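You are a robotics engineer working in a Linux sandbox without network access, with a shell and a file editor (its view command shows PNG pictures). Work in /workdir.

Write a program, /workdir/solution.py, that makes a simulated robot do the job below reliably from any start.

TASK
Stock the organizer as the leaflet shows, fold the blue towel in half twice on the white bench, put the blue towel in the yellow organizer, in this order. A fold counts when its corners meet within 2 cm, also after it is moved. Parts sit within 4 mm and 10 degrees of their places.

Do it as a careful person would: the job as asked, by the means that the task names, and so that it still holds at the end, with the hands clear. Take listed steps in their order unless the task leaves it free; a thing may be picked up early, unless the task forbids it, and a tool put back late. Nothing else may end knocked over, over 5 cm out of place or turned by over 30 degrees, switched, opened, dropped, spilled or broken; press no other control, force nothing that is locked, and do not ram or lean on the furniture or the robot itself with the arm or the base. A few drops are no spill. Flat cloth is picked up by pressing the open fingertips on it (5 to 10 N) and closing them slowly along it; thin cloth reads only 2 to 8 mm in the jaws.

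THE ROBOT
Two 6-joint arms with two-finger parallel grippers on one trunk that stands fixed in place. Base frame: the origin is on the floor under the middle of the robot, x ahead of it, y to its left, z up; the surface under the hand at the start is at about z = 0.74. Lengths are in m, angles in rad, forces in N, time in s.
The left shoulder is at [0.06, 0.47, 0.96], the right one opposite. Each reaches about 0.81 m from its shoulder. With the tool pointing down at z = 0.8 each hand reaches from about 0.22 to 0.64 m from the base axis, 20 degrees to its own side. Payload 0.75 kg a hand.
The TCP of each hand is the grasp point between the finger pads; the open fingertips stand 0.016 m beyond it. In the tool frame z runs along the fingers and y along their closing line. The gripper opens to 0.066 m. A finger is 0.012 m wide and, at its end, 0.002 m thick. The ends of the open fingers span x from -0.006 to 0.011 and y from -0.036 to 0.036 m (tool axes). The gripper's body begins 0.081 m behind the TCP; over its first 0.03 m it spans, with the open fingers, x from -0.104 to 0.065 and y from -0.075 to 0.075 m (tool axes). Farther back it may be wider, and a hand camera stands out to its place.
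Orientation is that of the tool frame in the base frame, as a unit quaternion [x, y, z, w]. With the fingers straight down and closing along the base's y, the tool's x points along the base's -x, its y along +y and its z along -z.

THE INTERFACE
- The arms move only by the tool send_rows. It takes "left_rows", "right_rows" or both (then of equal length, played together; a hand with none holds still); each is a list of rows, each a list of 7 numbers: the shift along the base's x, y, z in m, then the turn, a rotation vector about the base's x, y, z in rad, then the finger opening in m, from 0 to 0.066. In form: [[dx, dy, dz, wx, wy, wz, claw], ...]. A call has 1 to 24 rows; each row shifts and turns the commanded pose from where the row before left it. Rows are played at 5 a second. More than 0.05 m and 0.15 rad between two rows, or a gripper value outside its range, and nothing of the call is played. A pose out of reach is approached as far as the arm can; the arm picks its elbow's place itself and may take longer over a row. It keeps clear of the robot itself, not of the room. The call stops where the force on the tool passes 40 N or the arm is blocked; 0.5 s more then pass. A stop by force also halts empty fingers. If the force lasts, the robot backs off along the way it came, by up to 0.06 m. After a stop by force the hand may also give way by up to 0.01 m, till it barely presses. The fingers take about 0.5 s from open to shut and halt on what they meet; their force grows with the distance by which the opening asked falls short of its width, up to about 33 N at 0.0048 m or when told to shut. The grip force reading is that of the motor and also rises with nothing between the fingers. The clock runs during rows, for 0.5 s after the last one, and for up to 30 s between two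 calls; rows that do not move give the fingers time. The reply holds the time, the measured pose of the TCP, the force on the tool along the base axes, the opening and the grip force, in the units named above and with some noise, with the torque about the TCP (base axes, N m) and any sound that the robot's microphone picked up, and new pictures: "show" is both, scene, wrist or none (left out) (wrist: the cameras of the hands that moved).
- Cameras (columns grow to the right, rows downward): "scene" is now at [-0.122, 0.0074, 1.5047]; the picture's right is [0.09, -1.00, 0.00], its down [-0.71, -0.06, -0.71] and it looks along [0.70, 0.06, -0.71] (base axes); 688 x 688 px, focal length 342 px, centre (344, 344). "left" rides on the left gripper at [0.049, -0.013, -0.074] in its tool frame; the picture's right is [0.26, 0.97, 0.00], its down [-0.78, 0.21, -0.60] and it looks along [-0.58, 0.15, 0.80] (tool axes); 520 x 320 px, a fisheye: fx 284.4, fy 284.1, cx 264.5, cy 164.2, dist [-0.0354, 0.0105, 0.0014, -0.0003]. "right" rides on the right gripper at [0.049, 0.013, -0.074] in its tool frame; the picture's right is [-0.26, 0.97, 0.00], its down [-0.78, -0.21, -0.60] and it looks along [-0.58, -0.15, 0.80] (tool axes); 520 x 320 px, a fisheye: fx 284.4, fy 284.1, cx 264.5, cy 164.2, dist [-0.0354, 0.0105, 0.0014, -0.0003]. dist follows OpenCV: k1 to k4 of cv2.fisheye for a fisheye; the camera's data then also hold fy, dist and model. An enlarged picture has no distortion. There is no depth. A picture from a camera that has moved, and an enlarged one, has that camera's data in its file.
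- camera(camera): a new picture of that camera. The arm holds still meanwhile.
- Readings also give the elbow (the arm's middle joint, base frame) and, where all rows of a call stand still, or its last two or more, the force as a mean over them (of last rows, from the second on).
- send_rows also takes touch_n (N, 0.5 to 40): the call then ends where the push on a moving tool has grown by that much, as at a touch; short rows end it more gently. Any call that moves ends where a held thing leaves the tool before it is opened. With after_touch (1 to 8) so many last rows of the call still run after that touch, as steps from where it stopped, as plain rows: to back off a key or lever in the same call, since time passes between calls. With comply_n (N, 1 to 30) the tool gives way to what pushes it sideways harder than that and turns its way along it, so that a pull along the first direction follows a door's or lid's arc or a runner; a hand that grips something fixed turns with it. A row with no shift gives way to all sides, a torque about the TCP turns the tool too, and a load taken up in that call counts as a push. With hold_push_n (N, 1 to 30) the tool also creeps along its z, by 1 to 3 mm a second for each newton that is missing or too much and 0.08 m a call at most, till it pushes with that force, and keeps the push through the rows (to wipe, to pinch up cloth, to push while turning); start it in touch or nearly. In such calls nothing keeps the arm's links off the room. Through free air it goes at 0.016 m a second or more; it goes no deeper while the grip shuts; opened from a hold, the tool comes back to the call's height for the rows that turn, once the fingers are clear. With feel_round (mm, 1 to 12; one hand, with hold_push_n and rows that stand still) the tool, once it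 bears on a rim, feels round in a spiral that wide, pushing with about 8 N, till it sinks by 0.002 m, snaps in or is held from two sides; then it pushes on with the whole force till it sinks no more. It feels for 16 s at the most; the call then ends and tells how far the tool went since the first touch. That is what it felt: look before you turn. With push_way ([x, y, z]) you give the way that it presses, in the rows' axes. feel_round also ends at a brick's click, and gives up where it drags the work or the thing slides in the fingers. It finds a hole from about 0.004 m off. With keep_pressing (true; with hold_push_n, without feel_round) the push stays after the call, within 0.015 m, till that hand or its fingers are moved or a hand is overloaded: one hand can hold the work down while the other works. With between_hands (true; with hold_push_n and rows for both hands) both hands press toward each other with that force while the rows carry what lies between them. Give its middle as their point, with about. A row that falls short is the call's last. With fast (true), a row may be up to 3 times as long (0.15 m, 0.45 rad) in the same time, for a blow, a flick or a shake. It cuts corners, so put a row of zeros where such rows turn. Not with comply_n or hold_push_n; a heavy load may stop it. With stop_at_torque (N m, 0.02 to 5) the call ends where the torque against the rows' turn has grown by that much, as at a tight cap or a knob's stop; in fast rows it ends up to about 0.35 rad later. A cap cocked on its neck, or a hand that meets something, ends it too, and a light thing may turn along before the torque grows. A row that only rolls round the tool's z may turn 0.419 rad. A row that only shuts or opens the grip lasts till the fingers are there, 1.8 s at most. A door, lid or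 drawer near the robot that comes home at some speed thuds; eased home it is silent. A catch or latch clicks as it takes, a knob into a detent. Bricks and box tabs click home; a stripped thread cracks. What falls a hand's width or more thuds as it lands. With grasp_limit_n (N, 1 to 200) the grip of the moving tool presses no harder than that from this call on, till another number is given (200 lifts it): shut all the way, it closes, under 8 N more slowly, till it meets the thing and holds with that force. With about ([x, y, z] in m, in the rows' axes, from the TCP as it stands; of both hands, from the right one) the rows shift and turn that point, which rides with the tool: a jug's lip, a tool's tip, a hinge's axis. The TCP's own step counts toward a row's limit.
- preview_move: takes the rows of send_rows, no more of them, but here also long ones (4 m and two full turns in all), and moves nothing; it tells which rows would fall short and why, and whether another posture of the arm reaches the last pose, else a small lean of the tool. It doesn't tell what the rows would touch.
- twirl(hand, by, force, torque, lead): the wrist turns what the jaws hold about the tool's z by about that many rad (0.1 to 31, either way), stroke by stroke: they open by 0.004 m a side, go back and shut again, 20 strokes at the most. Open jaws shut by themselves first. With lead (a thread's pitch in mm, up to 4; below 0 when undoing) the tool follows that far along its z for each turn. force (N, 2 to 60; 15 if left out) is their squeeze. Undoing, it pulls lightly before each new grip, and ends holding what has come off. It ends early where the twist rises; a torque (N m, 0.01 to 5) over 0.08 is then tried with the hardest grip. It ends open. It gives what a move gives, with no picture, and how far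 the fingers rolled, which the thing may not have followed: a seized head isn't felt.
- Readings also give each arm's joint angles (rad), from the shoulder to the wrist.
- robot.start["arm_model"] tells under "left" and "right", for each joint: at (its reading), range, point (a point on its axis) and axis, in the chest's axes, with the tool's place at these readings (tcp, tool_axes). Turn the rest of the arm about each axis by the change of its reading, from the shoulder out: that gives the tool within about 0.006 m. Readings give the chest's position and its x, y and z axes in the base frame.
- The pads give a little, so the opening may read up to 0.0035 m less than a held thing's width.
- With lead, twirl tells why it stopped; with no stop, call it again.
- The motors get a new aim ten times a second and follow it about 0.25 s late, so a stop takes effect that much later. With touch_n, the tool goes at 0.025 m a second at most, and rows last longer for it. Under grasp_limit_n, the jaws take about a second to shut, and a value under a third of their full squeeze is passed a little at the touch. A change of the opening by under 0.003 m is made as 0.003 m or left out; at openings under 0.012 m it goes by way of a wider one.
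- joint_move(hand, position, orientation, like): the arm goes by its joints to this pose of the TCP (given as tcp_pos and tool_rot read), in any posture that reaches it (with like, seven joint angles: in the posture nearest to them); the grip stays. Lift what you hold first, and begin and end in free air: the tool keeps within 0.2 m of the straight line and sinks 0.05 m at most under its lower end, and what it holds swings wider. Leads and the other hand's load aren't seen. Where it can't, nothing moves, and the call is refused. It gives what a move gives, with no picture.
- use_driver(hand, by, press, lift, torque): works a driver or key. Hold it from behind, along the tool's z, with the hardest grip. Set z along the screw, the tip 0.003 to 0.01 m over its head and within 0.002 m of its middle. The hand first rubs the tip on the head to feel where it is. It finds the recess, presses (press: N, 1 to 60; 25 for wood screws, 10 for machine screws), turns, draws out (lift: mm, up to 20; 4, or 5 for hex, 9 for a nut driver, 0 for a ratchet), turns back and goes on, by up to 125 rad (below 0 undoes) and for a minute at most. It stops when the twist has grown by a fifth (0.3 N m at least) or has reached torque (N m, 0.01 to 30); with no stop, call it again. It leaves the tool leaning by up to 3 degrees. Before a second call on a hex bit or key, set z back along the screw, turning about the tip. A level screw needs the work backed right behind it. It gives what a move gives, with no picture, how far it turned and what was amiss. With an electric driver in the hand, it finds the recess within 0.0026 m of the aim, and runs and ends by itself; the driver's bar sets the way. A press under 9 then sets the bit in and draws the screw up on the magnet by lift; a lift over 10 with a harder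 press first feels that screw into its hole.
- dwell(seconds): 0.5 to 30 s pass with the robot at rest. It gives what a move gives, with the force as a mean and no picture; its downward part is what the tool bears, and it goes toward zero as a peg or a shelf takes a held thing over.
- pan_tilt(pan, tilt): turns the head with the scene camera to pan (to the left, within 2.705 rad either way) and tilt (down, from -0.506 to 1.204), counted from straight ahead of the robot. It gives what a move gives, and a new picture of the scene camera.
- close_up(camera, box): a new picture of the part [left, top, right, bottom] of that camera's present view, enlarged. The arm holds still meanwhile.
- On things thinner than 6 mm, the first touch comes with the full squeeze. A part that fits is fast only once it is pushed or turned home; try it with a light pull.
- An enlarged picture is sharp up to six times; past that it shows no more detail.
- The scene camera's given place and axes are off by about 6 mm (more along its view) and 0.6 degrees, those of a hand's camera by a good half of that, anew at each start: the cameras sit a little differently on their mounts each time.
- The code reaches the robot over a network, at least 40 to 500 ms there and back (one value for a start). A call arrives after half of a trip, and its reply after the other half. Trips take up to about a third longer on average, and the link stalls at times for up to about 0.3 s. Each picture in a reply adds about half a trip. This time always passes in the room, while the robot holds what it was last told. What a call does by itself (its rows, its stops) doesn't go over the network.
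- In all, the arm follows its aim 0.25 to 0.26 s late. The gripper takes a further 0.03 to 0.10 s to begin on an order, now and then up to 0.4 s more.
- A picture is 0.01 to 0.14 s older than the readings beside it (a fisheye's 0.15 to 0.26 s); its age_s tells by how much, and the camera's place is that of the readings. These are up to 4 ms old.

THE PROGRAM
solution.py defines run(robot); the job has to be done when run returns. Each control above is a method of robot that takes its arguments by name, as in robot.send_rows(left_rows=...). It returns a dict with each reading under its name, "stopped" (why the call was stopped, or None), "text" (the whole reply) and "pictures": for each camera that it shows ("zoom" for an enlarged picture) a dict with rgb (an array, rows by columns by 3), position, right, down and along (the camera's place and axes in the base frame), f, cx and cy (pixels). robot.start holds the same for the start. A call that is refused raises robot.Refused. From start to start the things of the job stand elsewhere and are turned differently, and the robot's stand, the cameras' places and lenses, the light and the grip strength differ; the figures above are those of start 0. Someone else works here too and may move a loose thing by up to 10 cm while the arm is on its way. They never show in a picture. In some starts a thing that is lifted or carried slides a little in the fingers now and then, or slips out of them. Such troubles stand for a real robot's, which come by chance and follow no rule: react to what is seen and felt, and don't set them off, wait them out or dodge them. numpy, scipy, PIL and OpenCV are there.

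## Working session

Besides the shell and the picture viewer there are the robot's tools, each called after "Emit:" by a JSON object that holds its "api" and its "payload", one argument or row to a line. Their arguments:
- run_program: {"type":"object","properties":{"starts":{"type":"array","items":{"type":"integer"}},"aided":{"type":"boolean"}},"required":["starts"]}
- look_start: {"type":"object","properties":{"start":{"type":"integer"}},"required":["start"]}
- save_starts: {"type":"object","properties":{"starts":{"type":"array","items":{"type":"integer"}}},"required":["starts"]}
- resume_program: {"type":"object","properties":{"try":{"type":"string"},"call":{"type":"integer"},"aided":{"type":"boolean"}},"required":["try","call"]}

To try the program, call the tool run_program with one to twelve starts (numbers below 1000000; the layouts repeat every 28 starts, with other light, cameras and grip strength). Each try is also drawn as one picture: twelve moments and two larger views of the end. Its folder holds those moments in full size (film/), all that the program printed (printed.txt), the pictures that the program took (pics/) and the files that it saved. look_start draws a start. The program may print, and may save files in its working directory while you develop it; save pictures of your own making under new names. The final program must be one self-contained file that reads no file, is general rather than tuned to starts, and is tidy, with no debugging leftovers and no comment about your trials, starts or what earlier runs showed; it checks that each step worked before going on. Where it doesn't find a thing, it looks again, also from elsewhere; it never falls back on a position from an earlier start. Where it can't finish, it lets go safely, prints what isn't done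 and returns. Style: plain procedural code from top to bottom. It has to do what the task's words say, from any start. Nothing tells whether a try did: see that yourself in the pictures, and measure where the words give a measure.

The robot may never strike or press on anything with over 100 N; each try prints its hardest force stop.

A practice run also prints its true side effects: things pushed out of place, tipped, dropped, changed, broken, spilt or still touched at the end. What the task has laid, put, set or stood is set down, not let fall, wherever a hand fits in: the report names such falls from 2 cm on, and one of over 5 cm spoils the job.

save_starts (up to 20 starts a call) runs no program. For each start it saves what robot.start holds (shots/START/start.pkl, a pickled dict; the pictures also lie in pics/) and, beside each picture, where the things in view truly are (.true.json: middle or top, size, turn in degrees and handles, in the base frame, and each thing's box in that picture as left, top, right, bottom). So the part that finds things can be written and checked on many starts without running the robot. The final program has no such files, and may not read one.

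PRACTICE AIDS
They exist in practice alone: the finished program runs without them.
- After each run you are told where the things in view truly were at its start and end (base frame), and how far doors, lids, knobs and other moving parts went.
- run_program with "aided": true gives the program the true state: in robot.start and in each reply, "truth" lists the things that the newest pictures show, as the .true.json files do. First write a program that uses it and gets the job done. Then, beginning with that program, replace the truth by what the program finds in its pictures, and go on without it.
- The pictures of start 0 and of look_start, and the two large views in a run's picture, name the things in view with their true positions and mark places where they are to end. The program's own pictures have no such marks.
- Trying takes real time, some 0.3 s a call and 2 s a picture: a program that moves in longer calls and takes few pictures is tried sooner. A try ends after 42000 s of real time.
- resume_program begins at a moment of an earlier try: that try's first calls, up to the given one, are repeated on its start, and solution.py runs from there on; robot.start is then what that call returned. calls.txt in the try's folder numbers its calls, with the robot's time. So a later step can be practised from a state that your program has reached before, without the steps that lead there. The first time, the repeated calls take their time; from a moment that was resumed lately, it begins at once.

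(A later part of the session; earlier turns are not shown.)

Emit:
{"api": "run_program", "payload": {
  "starts": [0,6,8,9],
  "aided": true
}}

```text
start 0: the program ran to its end; ended at 140 s after 90 calls; force stops 0; side effects: nip brass is still touched; picture: runs/115_start0/film.png
truly, at the start (base frame, m): yellow organizer middle [0.462, 0.026, 0.755], turned -81.0 degrees; brass pipe nipple middle [0.318, -0.196, 0.759], turned -177.0 degrees; brass pipe nipple middle [0.632, -0.241, 0.765], turned 127.0 degrees; brass pipe nipple middle [0.553, -0.187, 0.772], turned 106.0 degrees; brass pipe nipple middle [0.576, -0.286, 0.778], turned -31.0 degrees; brass pipe nipple middle [0.661, -0.173, 0.784], turned -54.0 degrees; brass pipe nipple middle [0.438, -0.279, 0.791], turned -87.0 degrees; black pipe nipple middle [0.552, -0.35, 0.759], turned -84.0 degrees; black pipe nipple middle [0.343, -0.355, 0.765], turned -179.0 degrees; black pipe nipple middle [0.451, -0.177, 0.772], turned -65.0 degrees; black pipe nipple middle [0.296, -0.277, 0.778], turned 66.0 degrees; black pipe nipple middle [0.35, -0.257, 0.784], turned 119.0 degrees; black pipe nipple middle [0.504, -0.215, 0.791], turned 176.0 degrees; blue towel middle [0.475, 0.37, 0.755], its own corners [[0.439, 0.372, 0.741], [0.402, 0.289, 0.764], [0.508, 0.244, 0.741], [0.585, 0.468, 0.741]], 36% lying open; white bench top [0.595, 0.215, 0.74], turned -90.0 degrees; yellow organizer top [0.516, 0.034, 0.744], turned -81.0 degrees
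truly, at the end (base frame, m): yellow organizer middle [0.462, 0.026, 0.755], turned -81.0 degrees; brass pipe nipple middle [0.314, 0.103, 0.763], turned -162.0 degrees; brass pipe nipple middle [0.32, 0.064, 0.769], turned 172.0 degrees; brass pipe nipple middle [0.327, 0.024, 0.776], turned 167.0 degrees; brass pipe nipple middle [0.577, -0.287, 0.778], turned -31.0 degrees; brass pipe nipple middle [0.661, -0.173, 0.784], turned -54.0 degrees; brass pipe nipple middle [0.438, -0.279, 0.791], turned -87.0 degrees; black pipe nipple middle [0.552, -0.35, 0.759], turned -84.0 degrees; black pipe nipple middle [0.343, -0.355, 0.765], turned -179.0 degrees; black pipe nipple middle [0.451, -0.177, 0.772], turned -65.0 degrees; black pipe nipple middle [0.296, -0.277, 0.778], turned 66.0 degrees; black pipe nipple middle [0.35, -0.257, 0.784], turned 119.0 degrees; black pipe nipple middle [0.504, -0.215, 0.791], turned 176.0 degrees; blue towel middle [0.475, 0.37, 0.755], its own corners [[0.439, 0.372, 0.741], [0.402, 0.289, 0.764], [0.508, 0.244, 0.741], [0.585, 0.468, 0.741]], 36% lying open; white bench top [0.595, 0.215, 0.74], turned -90.0 degrees; yellow organizer top [0.516, 0.034, 0.744], turned -81.0 degrees

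start 6: the program ran to its end; ended at 139 s after 84 calls; force stops 0; side effects: none; picture: runs/115_start6/film.png
truly, at the start (base frame, m): yellow organizer middle [0.545, 0.011, 0.755], turned 4.0 degrees; brass pipe nipple middle [0.48, -0.306, 0.759], turned -107.0 degrees; brass pipe nipple middle [0.571, -0.476, 0.765], turned 33.0 degrees; brass pipe nipple middle [0.42, -0.244, 0.772], turned 158.0 degrees; brass pipe nipple middle [0.664, -0.391, 0.778], turned -115.0 degrees; brass pipe nipple middle [0.544, -0.302, 0.784], turned -59.0 degrees; brass pipe nipple middle [0.573, -0.247, 0.791], turned -77.0 degrees; black pipe nipple middle [0.694, -0.209, 0.759], turned 169.0 degrees; black pipe nipple middle [0.39, -0.454, 0.765], turned 31.0 degrees; black pipe nipple middle [0.612, -0.393, 0.772], turned -93.0 degrees; black pipe nipple middle [0.657, -0.459, 0.778], turned -100.0 degrees; black pipe nipple middle [0.497, -0.37, 0.784], turned 50.0 degrees; black pipe nipple middle [0.487, -0.462, 0.791], turned -159.0 degrees; blue towel middle [0.6, 0.361, 0.758], its own corners [[0.577, 0.347, 0.741], [0.552, 0.28, 0.76], [0.653, 0.236, 0.741], [0.686, 0.464, 0.741]], 31% lying open; white bench top [0.695, 0.115, 0.74], turned -90.0 degrees; yellow organizer top [0.541, 0.066, 0.744], turned 4.0 degrees
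truly, at the end (base frame, m): yellow organizer middle [0.545, 0.011, 0.755], turned 4.0 degrees; brass pipe nipple middle [0.454, -0.13, 0.763], turned -77.0 degrees; brass pipe nipple middle [0.494, -0.126, 0.769], turned 48.0 degrees; brass pipe nipple middle [0.424, -0.241, 0.772], turned 152.0 degrees; brass pipe nipple middle [0.664, -0.391, 0.778], turned -115.0 degrees; brass pipe nipple middle [0.544, -0.302, 0.784], turned -59.0 degrees; brass pipe nipple middle [0.573, -0.247, 0.791], turned -77.0 degrees; black pipe nipple middle [0.694, -0.209, 0.759], turned 169.0 degrees; black pipe nipple middle [0.39, -0.454, 0.765], turned 31.0 degrees; black pipe nipple middle [0.657, -0.459, 0.778], turned -100.0 degrees; black pipe nipple middle [0.497, -0.37, 0.784], turned 50.0 degrees; black pipe nipple middle [0.487, -0.462, 0.791], turned -159.0 degrees; blue towel middle [0.6, 0.361, 0.758], its own corners [[0.577, 0.347, 0.741], [0.552, 0.28, 0.76], [0.653, 0.236, 0.741], [0.686, 0.464, 0.741]], 31% lying open; white bench top [0.695, 0.115, 0.74], turned -90.0 degrees; yellow organizer top [0.541, 0.066, 0.744], turned 4.0 degrees; leaflet middle [0.871, -0.233, 0.873], turned -104.0 degrees

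start 8: the program ran to its end; ended at 139 s after 85 calls; force stops 0; side effects: none; picture: runs/115_start8/film.png
truly, at the start (base frame, m): yellow organizer middle [0.463, 0.069, 0.755], turned -90.0 degrees; brass pipe nipple middle [0.351, -0.344, 0.759], turned -5.0 degrees; brass pipe nipple middle [0.392, -0.268, 0.765], turned 15.0 degrees; brass pipe nipple middle [0.575, -0.324, 0.772], turned -14.0 degrees; brass pipe nipple middle [0.585, -0.185, 0.778], turned -59.0 degrees; brass pipe nipple middle [0.66, -0.266, 0.784], turned -92.0 degrees; brass pipe nipple middle [0.402, -0.135, 0.791], turned -70.0 degrees; black pipe nipple middle [0.542, -0.383, 0.759], turned -26.0 degrees; black pipe nipple middle [0.44, -0.207, 0.765], turned 59.0 degrees; black pipe nipple middle [0.319, -0.215, 0.772], turned -148.0 degrees; black pipe nipple middle [0.31, -0.29, 0.778], turned -125.0 degrees; black pipe nipple middle [0.387, -0.215, 0.784], turned 111.0 degrees; black pipe nipple middle [0.578, -0.233, 0.791], turned -139.0 degrees; blue towel middle [0.55, 0.379, 0.755], its own corners [[0.518, 0.353, 0.741], [0.513, 0.286, 0.771], [0.61, 0.261, 0.741], [0.599, 0.508, 0.741]], 34% lying open; white bench top [0.595, 0.215, 0.74], turned -90.0 degrees; yellow organizer top [0.518, 0.069, 0.744], turned -90.0 degrees
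truly, at the end (base frame, m): yellow organizer middle [0.463, 0.069, 0.755], turned -90.0 degrees; brass pipe nipple middle [0.328, 0.17, 0.763], turned -141.0 degrees; brass pipe nipple middle [0.328, 0.128, 0.769], turned -60.0 degrees; brass pipe nipple middle [0.575, -0.324, 0.772], turned -14.0 degrees; brass pipe nipple middle [0.585, -0.185, 0.778], turned -59.0 degrees; brass pipe nipple middle [0.66, -0.266, 0.784], turned -92.0 degrees; brass pipe nipple middle [0.402, -0.135, 0.791], turned -70.0 degrees; black pipe nipple middle [0.542, -0.383, 0.759], turned -26.0 degrees; black pipe nipple middle [0.319, -0.215, 0.772], turned -148.0 degrees; black pipe nipple middle [0.31, -0.29, 0.778], turned -125.0 degrees; black pipe nipple middle [0.387, -0.215, 0.784], turned 111.0 degrees; black pipe nipple middle [0.578, -0.233, 0.791], turned -139.0 degrees; blue towel middle [0.55, 0.379, 0.755], its own corners [[0.518, 0.353, 0.741], [0.513, 0.286, 0.771], [0.61, 0.261, 0.741], [0.599, 0.508, 0.741]], 34% lying open; yellow organizer top [0.518, 0.069, 0.744], turned -90.0 degrees

start 9: the program ran to its end; ended at 139 s after 87 calls; force stops 0; side effects: nip brass is still touched; nip brass does not stay where it was left; picture: runs/115_start9/film.png
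truly, at the start (base frame, m): yellow organizer middle [0.57, 0.001, 0.755], turned -18.0 degrees; brass pipe nipple middle [0.788, -0.383, 0.759], turned -65.0 degrees; brass pipe nipple middle [0.569, -0.362, 0.765], turned 12.0 degrees; brass pipe nipple middle [0.57, -0.409, 0.772], turned -169.0 degrees; brass pipe nipple middle [0.44, -0.252, 0.778], turned 138.0 degrees; brass pipe nipple middle [0.658, -0.392, 0.784], turned -126.0 degrees; brass pipe nipple middle [0.497, -0.302, 0.791], turned -124.0 degrees; black pipe nipple middle [0.505, -0.496, 0.759], turned -163.0 degrees; black pipe nipple middle [0.493, -0.236, 0.765], turned 21.0 degrees; black pipe nipple middle [0.426, -0.348, 0.772], turned -81.0 degrees; black pipe nipple middle [0.725, -0.25, 0.778], turned 43.0 degrees; black pipe nipple middle [0.658, -0.45, 0.784], turned 101.0 degrees; black pipe nipple middle [0.617, -0.306, 0.791], turned -48.0 degrees; blue towel middle [0.629, 0.343, 0.758], its own corners [[0.595, 0.339, 0.741], [0.569, 0.258, 0.757], [0.699, 0.232, 0.741], [0.683, 0.446, 0.741]], 30% lying open; white bench top [0.695, 0.115, 0.74], turned -90.0 degrees; yellow organizer top [0.588, 0.053, 0.744], turned -18.0 degrees
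truly, at the end (base frame, m): yellow organizer middle [0.57, 0.001, 0.755], turned -18.0 degrees; brass pipe nipple middle [0.788, -0.383, 0.759], turned -65.0 degrees; brass pipe nipple middle [0.47, -0.107, 0.769], turned -33.0 degrees; brass pipe nipple middle [0.509, -0.12, 0.776], turned -169.0 degrees; brass pipe nipple middle [0.549, -0.132, 0.782], turned 122.0 degrees; brass pipe nipple middle [0.586, -0.143, 0.828], turned -66.0 degrees; brass pipe nipple middle [0.497, -0.302, 0.791], turned -124.0 degrees; black pipe nipple middle [0.505, -0.496, 0.759], turned -163.0 degrees; black pipe nipple middle [0.493, -0.236, 0.765], turned 21.0 degrees; black pipe nipple middle [0.426, -0.348, 0.772], turned -81.0 degrees; black pipe nipple middle [0.725, -0.25, 0.778], turned 43.0 degrees; black pipe nipple middle [0.658, -0.45, 0.784], turned 101.0 degrees; black pipe nipple middle [0.617, -0.306, 0.791], turned -48.0 degrees; blue towel middle [0.629, 0.343, 0.758], its own corners [[0.595, 0.339, 0.741], [0.569, 0.258, 0.757], [0.699, 0.232, 0.741], [0.683, 0.446, 0.741]], 30% lying open; white bench top [0.695, 0.115, 0.74], turned -90.0 degrees; yellow organizer top [0.588, 0.053, 0.744], turned -18.0 degrees
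```

```bash
cd /workdir; for s in 0 6 8 9; do echo == $s; grep -E "MOVE|aimed|sink|True|over|end|BACK|SEARCH" runs/115_start$s/log.txt | cut -c1-110; done
```

```text
== 0
7 MOVE 1.5 in brass nipple right cost 3.0 (0.3, 0.009) seated 
38     over [3.0, 1.4, -2.4] dfoot [-2.4, -0.2, -1.1]
46       aimed [1.6, -0.3, 2.5] [-2.7 -6.2  3.6]
46       sink [2.0, -0.4, 0.3] [2.6] [-1.6 -3.8  3.5]
48       sink [1.1, -1.0, -3.5] [2.5] [0.1 1.3 3.9]
48       sink [-1.0, -0.9, -9.1] [1.4] [ -7.6 -17.9   2.6]
48        True 0
51       end [-1.5, -2.6, -16.1] [-3.6 -6.1  3.1]
54 MOVE 2 in brass nipple right cost 0.7 (0.3, 0.018) seated 
76     over [-0.4, -0.3, -2.1] dfoot [-0.6, -0.6, -1.9]
83       aimed [1.1, 0.9, 2.1] [ -4.3 -10.6   3.2]
84       sink [1.5, 2.1, 0.2] [2.6] [0.4 1.3 4.3]
85       sink [1.1, 1.7, -0.8] [5.2] [1.5 5.4 5.2]
86       sink [-1.2, -0.4, -7.3] [3.7] [ -7.1 -16.2   3.4]
86        True 0
88       end [-0.8, -1.9, -16.4] [0.8 0.5 4.3]
91 MOVE 2.5 in brass nipple right cost 0.1 (0, 0.018) seated 
112     over [-0.6, 1.3, -2.2] dfoot [-1.3, -1.0, -0.5]
119       aimed [0.1, 0.4, -0.9] [ -8.5 -18.5  -0.1]
120       sink [-0.3, 0.0, -2.4] [2.0] [3.5 6.6 3.1]
121       sink [-1.3, -0.3, -5.2] [2.3] [ -7.8 -14.6   1.4]
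122       sink [-1.5, -0.2, -8.1] [2.6] [ -8.3 -16.2   1.8]
122        True 0
124       end [-0.6, -0.4, -15.6] [2.6 4.7 4.8]
128 MOVE 3 in brass nipple right cost 0.1 (0, 0.018) seated 
== 6
7 MOVE 1.5 in brass nipple right cost 1.6 (0, 0.009) seated 
35     over [0.8, 1.0, 0.2] dfoot [-0.2, 0.2, -0.5]
42       aimed [1.0, 0.2, 1.8] [6.  4.7 2.7]
43       sink [-0.1, 1.0, -0.9] [1.8] [-8.4 -7.6  2.8]
44       sink [-1.2, 0.3, -2.9] [3.3] [0.9 0.3 3. ]
45       sink [-1.9, 0.5, -6.1] [3.4] [-3.2 -3.3  3.4]
45        True 0
48       end [-0.3, -0.5, -18.6] [-0.5 -2.1  4. ]
51 MOVE 2 in brass nipple right cost 0.0 (0, 0.018) seated 
68     over [-1.2, -1.5, 1.2] dfoot [-0.0, 0.5, -1.2]
74       aimed [0.3, -0.1, 1.2] [4.8 3.7 0.8]
76       sink [-3.7, -0.2, -0.7] [2.2] [-18.8 -14.3   0.9]
77       sink [-3.1, -0.1, -0.8] [5.6] [8.3 5.3 8.1]
78       sink [-3.1, -0.4, -0.9] [9.0] [-17.4 -13.6   5.9]
81     over [0.1, 0.2, 0.0] dfoot [-0.0, -0.1, -0.7]
88       aimed [-0.5, -0.4, -2.9] [-7.9 -5.7  1. ]
89       sink [-1.4, -0.1, -5.3] [0.6] [-11.6  -9.3   1.4]
90       sink [-1.6, -0.2, -6.0] [1.9] [-0.6 -1.3  3.9]
90        True 1
93       end [0.7, 0.2, -17.6] [ 0.2 -0.7  4.3]
96 MOVE 2.5 in brass nipple right cost 0.2 (0.15, 0.018) seated 
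114 SEARCH
119 MOVE 2.5 in brass nipple right cost 0.2 (0.15, 0.018) seated 
== 8
7 MOVE 1.5 in brass nipple right cost 4.7 (0.42, 0.018) standing [0.454 0.066 0.744]
44 MOVE 1.5 in brass nipple left cost 1.3 (0, 0.009) seated 
68     over [0.1, -1.0, -1.9] dfoot [-1.0, 0.0, 1.7]
72       aimed [1.6, 0.0, 3.6] [-8.8  9.2  2.8]
73       sink [1.2, 0.1, -1.0] [0.8] [-5.7  5.1  3.6]
74       sink [0.3, 0.4, -4.4] [0.8] [-6.5  5.1  3.8]
75       sink [-1.4, 0.7, -7.9] [0.8] [-7.5  8.   3. ]
75        True 0
78       end [0.2, 0.2, -16.9] [ 2.2 -4.4  4. ]
81 MOVE 2 in brass nipple right cost 2.1 (0.42, 0.018) seated 
110     over [0.7, 1.8, -0.4] dfoot [-0.0, -0.1, -0.5]
116       aimed [1.9, 1.3, 3.3] [ 7.  15.9  1.1]
117       sink [-0.5, 1.8, 1.6] [3.4] [ -5.9 -13.3   1.4]
118       sink [-1.0, 2.0, -0.3] [5.9] [ -6.5 -14.7   3.3]
119       sink [-0.8, 2.5, -0.4] [9.3] [3.  5.  5.2]
122     over [0.1, 0.3, -0.2] dfoot [0.2, 0.0, -0.1]
129       aimed [0.1, 0.1, -0.4] [-2.9 -4.9  1.6]
130       sink [1.7, 0.5, -0.9] [3.0] [3.3 8.6 3.9]
131       sink [0.4, 0.8, -3.5] [3.5] [-3.5 -7.3  2.6]
132       sink [-0.1, 0.4, -4.6] [4.7] [2.1 4.2 4. ]
133       sink [-1.0, -0.2, -8.0] [4.7] [3.1 6.8 4.1]
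133        True 1
135       end [-0.1, -0.9, -17.4] [1.  1.2 3.6]
138 MOVE 2.5 in brass nipple right cost 0.4 (0.3, 0.018) seated 
== 9
7 MOVE 2 in brass nipple right cost 0.1 (0, 0.018) seated 
38     over [2.6, 1.7, 0.0] dfoot [0.7, 0.6, -1.0]
45       aimed [0.6, 0.2, -1.3] [-3.6 -3.   1.8]
46       sink [-0.9, 0.3, -5.2] [-0.2] [-16.3 -16.1   1.7]
47       sink [-0.5, 0.3, -5.4] [1.4] [-3.1 -2.3  2.2]
48       sink [-1.7, 0.7, -8.8] [1.5] [-2.3 -2.7  3.6]
48        True 0
50       end [0.8, 1.2, -17.8] [-5.6 -5.5  3.3]
54 MOVE 2.5 in brass nipple right cost 0.1 (0, 0.018) seated 
74     over [-0.2, -0.7, -0.1] dfoot [0.0, 0.2, -1.2]
80       aimed [0.1, 0.1, -0.6] [-13.9 -11.    0.1]
81       sink [0.2, -0.8, -2.5] [1.5] [7.1 7.4 3.4]
82       sink [0.1, -0.5, -3.9] [2.6] [ 0.5 -0.5  3.3]
83       sink [-1.0, -1.1, -6.1] [3.2] [2.4 0.3 3.6]
83        True 0
85       end [1.8, -1.4, -18.4] [2.7 3.5 2.5]
88 MOVE 3 in brass nipple right cost 0.4 (0.15, 0.018) seated 
107     over [-0.1, 0.4, -0.1] dfoot [-0.2, 0.4, -1.0]
114       aimed [-0.4, -0.2, -5.0] [4.5 3.6 1.8]
114       sink [0.4, -0.0, -6.0] [1.3] [6.9 6.5 3.3]
114        True 0
117       end [3.6, 0.4, -13.5] [2.9 3.3 3.4]
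120 MOVE 3.5 in brass nipple right cost 0.9 (0.3, 0.018) seated 
138     over [-0.2, 0.1, -0.4] dfoot [-0.4, 0.6, -1.2]
```

```bash
cd /workdir; sed -n '/^96 MOVE/,$p' runs/115_start6/log.txt | cut -c1-160; ls runs/115_start6/
```

```text
96 MOVE 2.5 in brass nipple right cost 0.2 (0.15, 0.018) seated 
96     look pose [0, 0, 0] 0.00 seen 1.00
100   look 1.92 [1.2, 1.1]
108     shut w 0.0199 [0.1, -0.7, -1.0]
108     look pose [0, 0, 0] 0.00 seen 1.30
111   STOP row 5 (right hand): the held thing left the tool; the commanded pose is [-0.1, -0.1, 0.1] [9.6, 7.2, 1.4]
114 SEARCH
119    check 1.5 in brass nipple 1.00
119    check 2 in brass nipple 1.00
119    check 3 in brass nipple 0.79
119    check 3.5 in brass nipple 0.88
119    check 4 in brass nipple 0.88
119    check 1.5 in black nipple 0.78
119    check 2 in black nipple 0.84
119    check 2.5 in black nipple 0.82
119    check 3 in black nipple 0.84
119    check 3.5 in black nipple 0.83
119    check 4 in black nipple 0.80
119 TRUTH se:7/0 se:6/0 lo:5/0 lo:7/0 lo:6/0 lo:6/0 lo:7/0 lo:6/0 lo:7/0 lo:7/0 lo:6/0 lo:7/0
119 MOVE 2.5 in brass nipple right cost 0.2 (0.15, 0.018) seated 
119     look pose [0, 0, 0] 0.00 seen 1.00
133   look 1.93 [1.5, 1.0]
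138 GIVEUP time limit
138 TRUTH se:7/0 se:6/0 lo:7/0 lo:7/0 lo:6/0 lo:6/0 lo:7/0 lo:6/0 lo:7/0 lo:7/0 lo:6/0 lo:7/0
b008.pkl
calls.txt
film
film.png
k000_look.pkl
k001_over.pkl
k002_over.pkl
k003_look.pkl
k004_over.pkl
k005_over.pkl
k006_over.pkl
k007_look.pkl
k008_look.pkl
k009_final.pkl
log.txt
pics
printed.txt
s008.pkl
solution.py
state.pkl
```

```bash
cd /workdir; sed -n 280,508p dev/p5_towel.py
```

```text
def rub(robot, goals, push, step=0.007):
    """Moves each hand's fingers slowly to an opening while their tips press and drift by a shift."""
    start = {hand: ARM[hand]['grip'] for hand in goals}
    shares = np.linspace(0, 1, int(max(abs(opening - start[hand]) for hand, (opening, _) in goals.items()) / step) + 2)
    for _ in range(3):
        shares = np.r_[shares[0], shares[0], shares, 1]
        reply = send(robot, {hand: [(share * at(drift, 0), DOWN) for share in shares] for hand, (_, drift) in goals.items()},
                     {hand: start[hand] + (opening - start[hand]) * shares[1:] for hand, (opening, _) in goals.items()},
                     hold_push_n=push, push_way=[0, 0, -1])
        if not reply['stopped']:
            break
        done = min((ARM[hand]['width'] - start[hand]) / (opening - start[hand]) for hand, (opening, _) in goals.items())
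        shares = np.unique(np.r_[shares[shares > done], 1])
    for hand, (opening, _) in goals.items():
        ARM[hand]['slack'][1], ARM[hand]['grip'] = 1, opening
    log('    rubbed', *[(mm(tips(hand)), ARM[hand]['width']) for hand in goals])


def raise_tips(robot, hands, height):
    follow_on(robot, {hand: line(hand, tcp(hand), (tcp(hand)[0] + (BENCH + height - tips(hand)[2]) * UP, tcp(hand)[1]), 0.012)
                      for hand in hands})


def leave_cloth(robot, hands):
    """Raises the hands, which open wide once they are off the cloth."""
    level = max(tips(hand)[2] for hand in hands) - BENCH
    if min(ARM[hand]['grip'] for hand in hands) < 0.045:
        raise_tips(robot, hands, level + 0.012)
        send(robot, {hand: [ARM[hand]['read']] * 2 for hand in hands}, {hand: [0.05] for hand in hands})
    raise_tips(robot, hands, level + 0.05)
    for hand in hands:
        del ARM[hand]['tip']


def let_go(robot, hands, opening=0.03):
    send(robot, {hand: [ARM[hand]['read']] * 3 for hand in hands}, {hand: [0.012, opening] for hand in hands})
    leave_cloth(robot, hands)


def close_on_cloth(robot, grips, push=7, step=0.007):
    """Presses the open fingertips down and closes them slowly. Tells whether all of them hold cloth, and else lets go."""
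    press_down(robot, grips)
    rub(robot, {hand: (0, grip['drift']) for hand, grip in grips.items()}, push, step)
    raise_tips(robot, grips, 0.014)
    log('    closed', *[(hand, ARM[hand]['width'], nearest_true(tips(hand))) for hand in grips])
    if all(map(holds_cloth, grips)):
        return True
    let_go(robot, list(grips))
    return False


def gather(robot, grips, push):
    """Pinches up a ridge midway between each hand's fingertips. Shut in one go, they take a lower layer too."""
    press_down(robot, grips, 0.001)
    bear_down(robot, grips, push)
    for _ in range(3):
        t0 = TRUTH['time']  #dev
        reply = send(robot, {hand: [ARM[hand]['read']] * 2 for hand in grips}, {hand: [0] for hand in grips})
        log('    shut %.1f' % (TRUTH['time'] - t0), *[(mm(tips(hand) - grip['pose'][0] - grip['pose'][1] @ ARM[hand]['tip']), ARM[hand]['width'], int(ARM[hand]['force'][2])) for hand, grip in grips.items()])
        if not reply['stopped']:
            break
    for hand in grips:
        ARM[hand]['slack'][1], ARM[hand]['grip'] = 1, 0
    raise_tips(robot, grips, 0.008)


def gather_twofold(robot, grips):
    """Pinches up both layers, first at the open side, where the lower one may stay behind. Tells whether it has them."""
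    for _ in range(2):
        gather(robot, {'left': grips['left']}, 15)
        peek(robot, 'seed', ['left', 'right'], at_=tips('left') - [0, 0.06, 0], half=0.2); log('   ', gathers(), ARM['left']['width'])
        if ARM['left']['width'] > 0.0029:
            gather(robot, {'right': grips['right']}, 19)
            return holds_cloth('right')
        send(robot, {'left': [ARM['left']['read']] * 8}, {'left': [0, 0, 0, 0.01, 0.023, 0.037, 0.05]}, hold_push_n=8, push_way=[0, 0, -1])
        ARM['left']['slack'][1] = 1
        raise_tips(robot, ['left'], 0.03)
        peek(robot, 'undone', at_=tips('left') - [0, 0.06, 0], half=0.2); log('  undone', gathers())
    return False


def grip_yaw(hand, corner, turn, across=False):
    """The yaw for taking a corner that is then turned by so much, closing along its middle line or across it. Or None."""
    point, options = at(corner['point'] + (0.024 if across else 0.008) * corner['inward'], CLOTH), []
    outward = bearing(point - SHOULDER[hand])
    for skew in (0, 0.25, -0.25) + (0.5, -0.5) * across:
        for half in (0, np.pi):
            yaw = outward + wrap(bearing(corner['inward']) + np.pi / 2 * (not across) + skew + half - outward)
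            pose = level_tips(hand, point, yaw, most=0.8 if across else 0.5)
            twist = max(abs(yaw - outward), abs(yaw + turn - outward))
            if pose is not None and twist < 2.6:
                options.append((effort(hand, pose) + abs(skew) + 0.1 * twist, yaw))
    return min(options, default=(0, None))[1]


def can_take(hand, corner, turn):
    free = room_at(corner['point']) > 0.01 and organizer_gap(corner['point']) > 0.035
    return ((free or beyond_tray(corner['point'] + 0.03 * corner['inward']) < -0.025)
            and any(grip_yaw(hand, corner, turn, across) is not None for across in (False, True)))


def nip(robot, hand, corner, turn):
    """Takes a corner by its tip, with one finger on the cloth and the other pressed on the bench just outside it."""
    corner, yaw = dict(corner), grip_yaw(hand, corner, turn)
    if yaw is None:
        return False
    side = np.sign(heading(yaw + np.pi / 2) @ corner['inward'])
    for bite in (0.026, 0.03):
        middle = bite * corner['inward'] - (bite + 0.01) / 2 * side * heading(yaw + np.pi / 2)
        pose = level_tips(hand, at(corner['point'] + middle, CLOTH), yaw, most=0.56)
        grip = {'pose': pose, 'yaw': yaw, 'opening': bite + 0.01, 'drift': (0, 0)}
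        seen = None if pose is None else corner_in(hover(robot, {hand: grip})[hand], corner)
        if seen is None:
            log('   nip: not seen', hand, pose is None)
            break
        log('   nip', hand, 'seen', mm(seen - corner['point']), 'effort %.2f' % effort(hand, pose), nearest_true(at(seen, CLOTH)))
        grip['pose'] = rolled((pose[0] + at(seen - corner['point'], 0), pose[1]), yaw, 0.05 * side)
        grip['inner'] = side
        if close_on_cloth(robot, {hand: grip}, step=0.013):
            return True
        corner['point'] = seen
    return False


def pinch(robot, hand, corner, turn, inset=0.026, opening=OPEN):
    """Takes a corner with a finger on either side of it."""
    yaw = grip_yaw(hand, corner, turn, across=True)
    pose = None if yaw is None else level_tips(hand, at(corner['point'] + inset * corner['inward'], CLOTH), yaw)
    if pose is None:
        return False
    log('   pinch', hand, 'effort %.2f' % effort(hand, pose), nearest_true(at(corner['point'], CLOTH)))
    grip = {'pose': pose, 'yaw': yaw, 'opening': opening, 'drift': (0, 0)}
    seen = corner_in(hover(robot, {hand: grip})[hand], corner)
    if seen is not None:
        grip['pose'] = pose[0] + at(seen - corner['point'], 0), pose[1]
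    return close_on_cloth(robot, {hand: grip}, step=0.01)


def take_corner(robot, hand, corner, turn):
    if nip(robot, hand, corner, turn) or pinch(robot, hand, corner, turn) or pinch(robot, hand, corner, turn, 0.036):
        return True
    TOWEL['missed'].append(corner['point'])
    return False


def take_top_corner(robot, hand, corner, turn):
    """Takes only the uppermost layer at a corner, if it can."""
    return pinch(robot, hand, corner, turn, 0.03, 0.04) or take_corner(robot, hand, corner, turn)


def cloth_path(hand, points):
    """The poses that bring the holding fingertips to these points (x, y, z, yaw, lean, pitch), as far as they reach."""
    path = [tcp(hand)]
    for point in np.array(points):
        pose = reaching(hand, point[:3], *point[3:], tip=ARM[hand]['tip'])
        if pose is None: log('    OUT OF REACH', hand, point)  #dev
        path.append(pose or path[-1])
    return path[1:]


def lead_cloth(robot, ways, step=0.03):
    """Leads the held cloth through each hand's points (x, y, z, yaw and maybe lean and pitch). Tells whether all of them still hold it."""
    starts = {hand: [*tips(hand), ARM[hand]['yaw'], ARM[hand]['lean'], ARM[hand]['pitch']] for hand in ways}
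    ways = {hand: np.array([starts[hand]] + [[*point, *starts[hand][len(point):]] for point in way]) for hand, way in ways.items()}
    lengths = np.max([norm(np.diff(way, axis=0) * [1, 1, 1, 0.2, 0.2, 0.2]) for way in ways.values()], axis=0)
    along = np.r_[0, np.cumsum(lengths + 1e-6)]
    shares, paths = np.linspace(0, along[-1], int(along[-1] / step) + 2)[1:], {}
    for hand, way in ways.items():
        paths[hand] = cloth_path(hand, np.column_stack([np.interp(shares, along, column) for column in way.T]))
        ARM[hand]['yaw'], ARM[hand]['lean'], ARM[hand]['pitch'] = way[-1, 3:]
    follow_on(robot, paths)
    return all(map(holds_cloth, ways))


def smooth_out(robot, hands):
    """Sets the held corners down where they are and lets go, stroking those that are held by their tips outward."""
    for _ in range(2):
        if max(abs(tips(hand)[2] - CLOTH - 0.004) for hand in hands) > 0.003:
            lead_cloth(robot, {hand: [[*tips(hand)[:2], CLOTH + 0.004, ARM[hand]['yaw']]] for hand in hands}, 0.012)
    send(robot, {hand: [ARM[hand]['read']] * 2 for hand in hands}, {hand: [0.012 if ARM[hand]['inner'] else 0.05] for hand in hands})
    ends = {hand: tips(hand)[:2] - 0.019 * ARM[hand]['inner'] * heading(ARM[hand]['yaw'] + np.pi / 2) for hand in hands if ARM[hand]['inner']}
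    if ends:
        lead_cloth(robot, {hand: [[*end, CLOTH + z, ARM[hand]['yaw']] for z in (0.003, -0.003)] for hand, end in ends.items()}, 0.007)
    leave_cloth(robot, hands)


def shove(robot, point, end, turn, level=CLOTH):
    """Presses the open fingertips on the towel and slides and turns it with them. Tells whether a hand reaches."""
    shares = np.linspace(0, 1, int(max(norm(end - point) / 0.02, abs(turn) / 0.1)) + 2)

    def path(hand, yaw, shares):
        return [level_tips(hand, at(point + share * (end - point), level), yaw + share * turn) for share in shares]

    options = []
    for hand in ARM:
        for yaw in bearing((point + end) / 2 - SHOULDER[hand][:2]) - turn / 2 + np.linspace(-1.2, 1.2, 9):
            poses = path(hand, yaw, np.linspace(0, 1, 7))
            if all(pose is not None for pose in poses):
                options.append((max(effort(hand, pose) for pose in poses), hand, yaw))
    if not options:
        return False
    _, hand, yaw = min(options)
    poses = [pose for pose in path(hand, yaw, shares) if pose is not None]
    grips = {hand: {'pose': (poses[0][0] + 0.002 * UP, poses[0][1]), 'yaw': yaw, 'opening': OPEN}}
    hover(robot, grips)
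    press_down(robot, grips)
    lower = min(tips(hand)[2] - level - 0.002, 0.01) * UP
    follow(robot, {hand: [(position + lower, axes) for position, axes in poses[:1] + poses]}, hold_push_n=14, push_way=[0, 0, -1])
    log('   shoved', hand, mm(tcp(hand)[0] - poses[-1][0]), mm(turn_between(poses[-1][1], tcp(hand)[1])), ARM[hand]['force'])
    leave_cloth(robot, [hand])
    TOWEL['middle'] = end
    return True


def hands_gap(left, right):
    points = gripper_points(0.03)[::3]
    return cKDTree(left[0] + points @ left[1].T).query(right[0] + points @ right[1].T)[0].min()


def wheel(robot, middle, axis, half, place, turn):
    """Presses a hand on each end of the towel, so far from its middle along the heading axis,
    and slides and turns it with both, keeping it taut. Tells whether they reach."""
    def path(hand, yaw, count):
        return [reaching(hand, at(middle + share * (place - middle) + SIDE[hand] * (half + min(0.03 * share, 0.007)) * heading(axis + share * turn),
                                  CLOTH), yaw + share * turn, most=0.9) for share in np.linspace(0, 1, count)]

    options = {hand: [(yaw, path(hand, yaw, 6)) for yaw in axis + np.arange(-4, 4) * np.pi / 4] for hand in ARM}
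    options = {hand: [(yaw, poses) for yaw, poses in found if None not in poses and abs(yaw_of(hand, poses[-1]) - yaw_of(hand, poses[0]) - turn) < 1]
               for hand, found in options.items()}
```

```bash
cd /workdir; cat dev/x_resume.py dev/x_par.py dev/x_gath.py; cat dev/t27.py; grep -h -E "FOLD|IN |PUT|GIVEUP" runs/108_start*/log.txt | cut -c1-150 | head -70
```

```text
def resumed(robot, dumpfile):
    note(robot.start); note(robot.dwell(seconds=0.5))
    A,S,V=pickle.load(open('/workdir/cache/cal%d.pkl'%start_no(),'rb')); SCENE.update(S)
    for h in ARM: ARM[h]['error']=A[h]['error']; ARM[h]['fingers']=A[h]['fingers']; ARM[h]['grip']=min(ARM[h]['width'],OPEN)
    SCENE['picture']=note(robot.camera(camera='scene'))['pictures']['scene']
    D=pickle.load(open('/workdir/runs/'+dumpfile,'rb')); TOP.update(D['top']); ORGANIZER.update(D['org']); LEAFLET.update(D['leaf'])
    WHITE.update(scene=white_of(SCENE['bench']), left=white_of(V['left']), right=white_of(V['right']))
    OFFS.append((D['tc'][0]-np.array(D['truth']['own_corners'])[0])[:2]); TOWEL['middle']=D['tc'].mean(0)[:2]
    for n in NIPPLES: n.update(state='seated', middle=seat_of(n), axis=UP)
    TOP['towel'] = False; TOP['heights'] = widened(height_map(), 0.012)
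def peek(robot, tag, hands=(), half=0.2, at_=None):
    p = np.mean([tcp(h)[0] for h in hands], 0) - [0, 0, 0.03] if at_ is None else at_
    dump(scene_zoom(robot, p, half), tag + '_s')
    for h in hands: dump(hand_view(robot, h), tag + '_' + h[0])
    log('  ', tag, mm(tc()) if 'blue towel' in TRUTH else '', [ARM[h]['width'] for h in hands], true_gaps())
def tell(robot, corner, tag, hands):
    def rel(p): return str(mm((p[:2] - corner[:2]) @ rot_z(corner[2])[:2, :2]) + mm(p[2] - BENCH)).replace(' ', '')
    dump(scene_zoom(robot, on_organizer((-0.06, -0.07), CLOTH + 0.02, corner), 0.17), tag + '_s')
    for h in hands: dump(hand_view(robot, h), tag + '_' + h[0])
    log('      ' + tag, *[rel(tips(h)) for h in ARM if 'tip' in ARM[h]], '|', *[rel(p) for p in (tc() if 'blue towel' in TRUTH else [])])
def spread4():
    if 'blue towel' not in TRUTH: return ''
    T = tc(); return 'MAX %d' % (1e3 * norm(T[:, None] - T).max())
def from_above(robot, outline, tag, hand='left'):
    middle = at(box_of(outline)[0], CLOTH); yaw = bearing(middle - SHOULDER[hand]); axes = tool(yaw, -0.3)
    mount = ARM[hand]['camera']; position = middle + [0, 0, 0.27] - 0.08 * at(heading(yaw), 0) - axes @ mount['pos']
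    while not reaches(hand, position, axes) and position[0] > 0.2:
        position = position - 0.01 * at(heading(yaw), 0); axes = rot(-0.035 * at(heading(yaw + np.pi / 2), 0)) @ axes
    move(robot, hand, position, axes, 0.048, grip=OPEN); dump(hand_view(robot, hand), tag + '_above')
def look_away(robot): robot.pan_tilt(pan=0.0, tilt=-0.5)
def corner_dumps(robot, tag):
    if 'blue towel' not in TRUTH: return
    T = tc(); done = []
    for p in T[np.argsort(T[:, 2])]:
        if any(norm(p - q) < 0.1 for q in done): continue
        done.append(p); dump(scene_zoom(robot, at(p[:2] + 0.02 * unit(TOWEL['middle'] - p[:2]), CLOTH), 0.065), tag)
def pair_gap():
    T = tc(); D = norm(T[:, None] - T) + np.eye(4); return D.min(1).max()
def inspect(robot, point, inward, tag, hands, side=False):
    for hand in hands:
        mount = ARM[hand]['camera']; P = at(point + 0.012 * heading(inward), CLOTH + 0.004); out = bearing(P - SHOULDER[hand]); opts = []
        for yaw in out + np.arange(-2.2, 2.21, 0.2):
            for lean in np.arange(-0.3, 0.71, 0.1):
                axes = tool(yaw, lean); pos = P - axes @ (mount['pos'] + 0.155 * rays(mount, np.array([264., 85])))
                if reaches(hand, pos, axes, 0.57) and pos[2] > BENCH + 0.06: opts.append((0.3 * abs(wrap(yaw - inward)) + abs(lean + 0.1), pos, axes))
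        if not opts: continue
        _, pos, axes = min(opts, key=lambda o: o[0])
        move_through(robot, hand, [(at(pos, 0.9), axes), (pos, axes)], 0.048, grip=OPEN); dump(hand_view(robot, hand), tag + '_top')
        for k, (yaw, lean) in enumerate(((inward + 0.5, 0.85), (inward, 0.5)) if side else ()):
            axes = tool(yaw, lean); pos = at(point - 0.03 * heading(yaw), BENCH + 0.04)
            if reaches(hand, pos, axes): move(robot, hand, pos, axes, 0.048); dump(hand_view(robot, hand), tag + '_low%d' % k)
            else: log('   no low view', k)
        return

VAR = ['']; PAR = dict(in1=(0.016, 0.016), in2=(0.02, 0.02), near1=(0.001, 0.001), near2=(0.001, -0.004), push1=12, push2=15, pr=19, in3=0.016, taut=(0.01, 0.003))
def pop():
    Q = json.load(open('/workdir/dev/queue.json'))
    if 'mock' not in os.getcwd(): json.dump(Q[1:], open('/workdir/dev/queue.json', 'w'))
    return Q[int(os.environ.get('V', 0))]
def show(robot, tag):
    outline = look_at_towel(robot); snap(tag); log(tag, spread4(), true_gaps(), box_of(outline)); return outline
def gathers(fresh=False):
    if fresh: ORDER.clear()
    T = tc(); near = sorted(np.argsort(T[:, 0])[:2], key=lambda k: T[k, 2]) if not ORDER else ORDER[0]
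    if not ORDER:
        far = [k for k in range(4) if k not in near]; ORDER.extend([near, [[k for k in far if (k - n) % 2][0] for n in near]])
    return 'low %d top %d' % tuple(1e3 * norm(T[a] - T[b]) for a, b in zip(*ORDER)) + ' near%s far%s' % tuple(str(mm(T[o[1]] - T[o[0]])).replace(' ', '') for o in ORDER)
ORDER = []

def rect(x0, y0, x1, y1, turn=0):
    P = np.array([(x0, y0), (x1, y0), (x1, y1), (x0, y1)]); P = P.mean(0) + (P - P.mean(0)) @ rot_z(turn)[:2, :2].T
    return np.vstack([np.linspace(a, b, int(norm(a - b) / 0.002), endpoint=False) for a, b in zip(P, np.roll(P, -1, 0))])
def run(robot):
    global look_at_towel, corner_in, shove, wheel, edge_in
    resumed(robot, '066_start0/top00.pkl'); D = pickle.load(open('/workdir/runs/066_start0/top00.pkl', 'rb'))
    for h in ARM: ARM[h]['camera'] = mounted(hand_view(robot, h), tcp(h))
    E = float(os.environ['E']); TOP['edges'] = TOP['edges'].copy(); TOP['edges'][0] = E; LEAFLET['pose'] = LEAFLET['pose'] + [max(E - 0.255, 0), 0, 0]
    for n in NIPPLES: n.update(state='seated', middle=seat_of(n), axis=UP)
    TOP['towel'] = False; TOP['heights'] = widened(height_map(), 0.012); global pair_gap; pair_gap = lambda: 0; PAR.update(open1=0.05,open2=0.058,push1=13,push2=20)
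    b, l = np.roll(SIDES, int(os.environ['S'])); x, y = fold_corner(); S = {'now': rect(x, y, x + l, y + b)}
    def look_at_towel(robot):
        stand_aside(robot); TOWEL['camera'] = D['cam']; return S['now']
    _shove, _wheel = shove, wheel
    def shove(robot, point, end, turn, level=CLOTH):
        ok = _shove(robot, point, end, turn, level)
        if ok: S['now'] = end + (S['now'] - point) @ rot_z(turn)[:2, :2].T
        return ok
    def wheel(robot, middle, axis, half, place, turn):
        ok = _wheel(robot, middle, axis, half, place, turn); log('WHEEL', ok)
        if ok: S['now'] = place + (S['now'] - middle) @ rot_z(turn)[:2, :2].T
        return ok
    def after(name, now):
        f = globals()[name]
        def g(*a, **k): log('==', name); r = f(*a, **k); S['now'] = now(); return r
        globals()[name] = g
    _fa = fold_across; global_ = globals()
    def fa(robot, pair, length, layers):
        log('== fold', layers); r = _fa(robot, pair, length, layers); m = TOWEL['middle']; w = edge_length(pair)
        S['now'] = rect(m[0] - length / 4, m[1] - w / 2, m[0] + length / 4, m[1] + w / 2); return r
    global_['fold_across'] = fa
    after('draw_into_tray', lambda: rect(0.48, -0.31, 0.65, -0.16))
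    corner_in = lambda cam, corner, w=0: corner['point'] + 0.002
    edge_in = lambda *a: 0.002
    for take in (take_corner, take_top_corner):
        log('== spread', spread_towel(robot, best_pair(S['now'])[1], take), mm(tcp('right')[0])); look_at_towel(robot)
    log('FOLDED', fold_towel(robot)); log('PUT', put_towel_in(robot)); inspect(robot, np.array([0.48, -0.16]), -0.8, 'T', ['right', 'left']); log('UNDO'); open_towel(robot, S['now'], {'drags': [], 'tries': 0, 'pulls': 0, 'way': 1})
_fo = follow
def follow(robot, paths, grip=None, **o):
    if len(paths) == 2:
        n = max(map(len, paths.values())); P = [p + p[-1:] * (n - len(p)) for p in (paths['left'], paths['right'])]; g = list(map(hands_gap, *P))
        if min(g) < 0.022: log('      PATHGAP', mm(min(g)), mm(paths['left'][-1][0]), mm(paths['right'][-1][0]))
    return _fo(robot, paths, grip, **o)
164 FOLD1 1-2[-5,4,1] 0-3[-3,2,2] True
243 FOLD2 MAX 13 1-0[0,9,4] 2-0[-4,6,2] 3-0[-9,0,1] 1-2[4,3,2] 1-3[9,9,3] 2-3[5,6,1] True
298 PUT 1-0[2,10,4] 2-0[-1,9,2] 3-0[-5,11,1] 1-2[3,1,2] 1-3[7,-1,3] 2-3[4,-2,1] (array([ 0.5471, -0.2431]), 0.17043636739253998, 0.1541411131620407, n
298 IN True MAX 12
568 GIVEUP time limit
180 FOLD1 1-2[-3,8,1] 0-3[2,7,2] True
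260 FOLD2 MAX 156 1-0[-27,-14,0] False
437 FOLD1 0-1[-3,-1,2] 3-2[-4,-4,1] True
513 FOLD2 MAX 21 0-1[0,9,1] 0-2[1,21,2] 1-2[1,12,1] 3-2[12,7,0] 0-3[-11,14,2] 1-3[-11,5,1] False
572 GIVEUP time limit
451 FOLD1 0-1[2,-1,9] 3-2[-3,2,1] True
538 FOLD2 MAX 180 3-0[-6,1,2] False
574 GIVEUP time limit
237 FOLD1 1-2[-11,-9,7] 0-3[-3,-5,1] True
372 FOLD2 MAX 46 0-1[-43,-18,2] 2-1[-39,-15,0] 3-1[-41,-22,1] 0-2[-4,-3,2] 3-2[-2,-7,1] 0-3[-2,4,1] True
425 PUT 3-0[-4,-5,0] 0-1[-15,15,2] 2-1[-11,9,1] 3-1[-19,10,2] 0-2[-4,6,1] 3-2[-8,1,1] (array([ 0.5328, -0.2449]), 0.1714506894350052, 0.15417599678039
425 IN True MAX 21
571 GIVEUP time limit
270 FOLD1 3-0[7,0,0] 1-2[-5,2,12] True
344 FOLD2 MAX 25 1-0[-20,-9,12] 2-0[-14,-9,0] 3-0[-11,-7,0] 1-2[-6,0,12] 3-2[3,2,0] 1-3[-9,-2,12] True
392 PUT 1-0[-10,6,11] 2-0[-10,4,1] 3-0[-4,0,1] 1-2[0,2,10] 3-2[6,-4,0] 1-3[-6,6,10] (array([ 0.6673, -0.2546]), 0.18475815653800964, 0.157528430223464
392 IN True MAX 16
566 GIVEUP time limit
212 FOLD1 0-1[-2,6,12] 3-2[2,-4,2] True
283 FOLD2 MAX 49 0-1[36,34,4] 2-1[18,14,3] 3-1[23,12,1] 0-2[18,20,1] 0-3[13,22,3] 2-3[-5,2,2] False
558 FOLD1 1-0[-1,-12,10] 2-3[-4,0,3] True
570 GIVEUP time limit
207 FOLD1 0-1[1,1,6] 3-2[-3,-8,1] True
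296 FOLD2 MAX 21 0-1[0,2,5] 2-1[3,-19,3] 3-1[11,-15,0] 0-2[-3,21,2] 0-3[-11,17,5] 2-3[-8,-4,3] False
568 GIVEUP time limit
376 FOLD1 1-2[-1,9,2] 0-3[-2,4,4] True
450 FOLD2 MAX 36 1-0[-3,29,0] 2-0[-25,21,0] 3-0[-12,-6,0] 2-1[-22,-8,0] 3-1[-9,-35,0] 3-2[13,-27,0] False
568 GIVEUP time limit
523 FOLD1 1-0[-17,-12,3] 3-2[6,19,11] True
573 GIVEUP time limit
237 FOLD1 1-0[-4,-5,3] 2-3[-8,-8,3] True
567 GIVEUP time limit
204 FOLD1 1-2[-4,0,1] 0-3[-1,0,3] True
286 FOLD2 MAX 22 1-0[-19,-11,3] 2-0[-16,-10,2] 3-0[-13,-3,0] 1-2[-3,-1,1] 1-3[-6,-8,3] 2-3[-3,-7,2] True
353 PUT 1-0[-10,8,5] 2-0[-10,7,3] 3-0[-3,5,0] 1-2[0,1,2] 1-3[-7,3,5] 2-3[-7,2,3] (array([ 0.5318, -0.2439]), 0.1761656254529953, 0.15668298304080963, 
353 IN True MAX 13
570 GIVEUP time limit
182 FOLD1 0-1[0,4,1] 3-2[0,0,2] True
267 FOLD2 MAX 31 0-1[20,24,1] 2-1[20,24,0] 0-2[0,0,1] 0-3[-2,3,3] 1-3[-22,-21,2] 2-3[-2,3,2] True
322 PUT 1-0[-19,3,2] 2-0[10,-9,0] 1-2[-29,12,2] 0-3[-8,10,2] 1-3[-27,13,4] 2-3[2,1,2] (array([ 0.5083, -0.2051]), 0.17555399239063263, 0.1541772931814
322 IN True MAX 31
569 GIVEUP time limit
```

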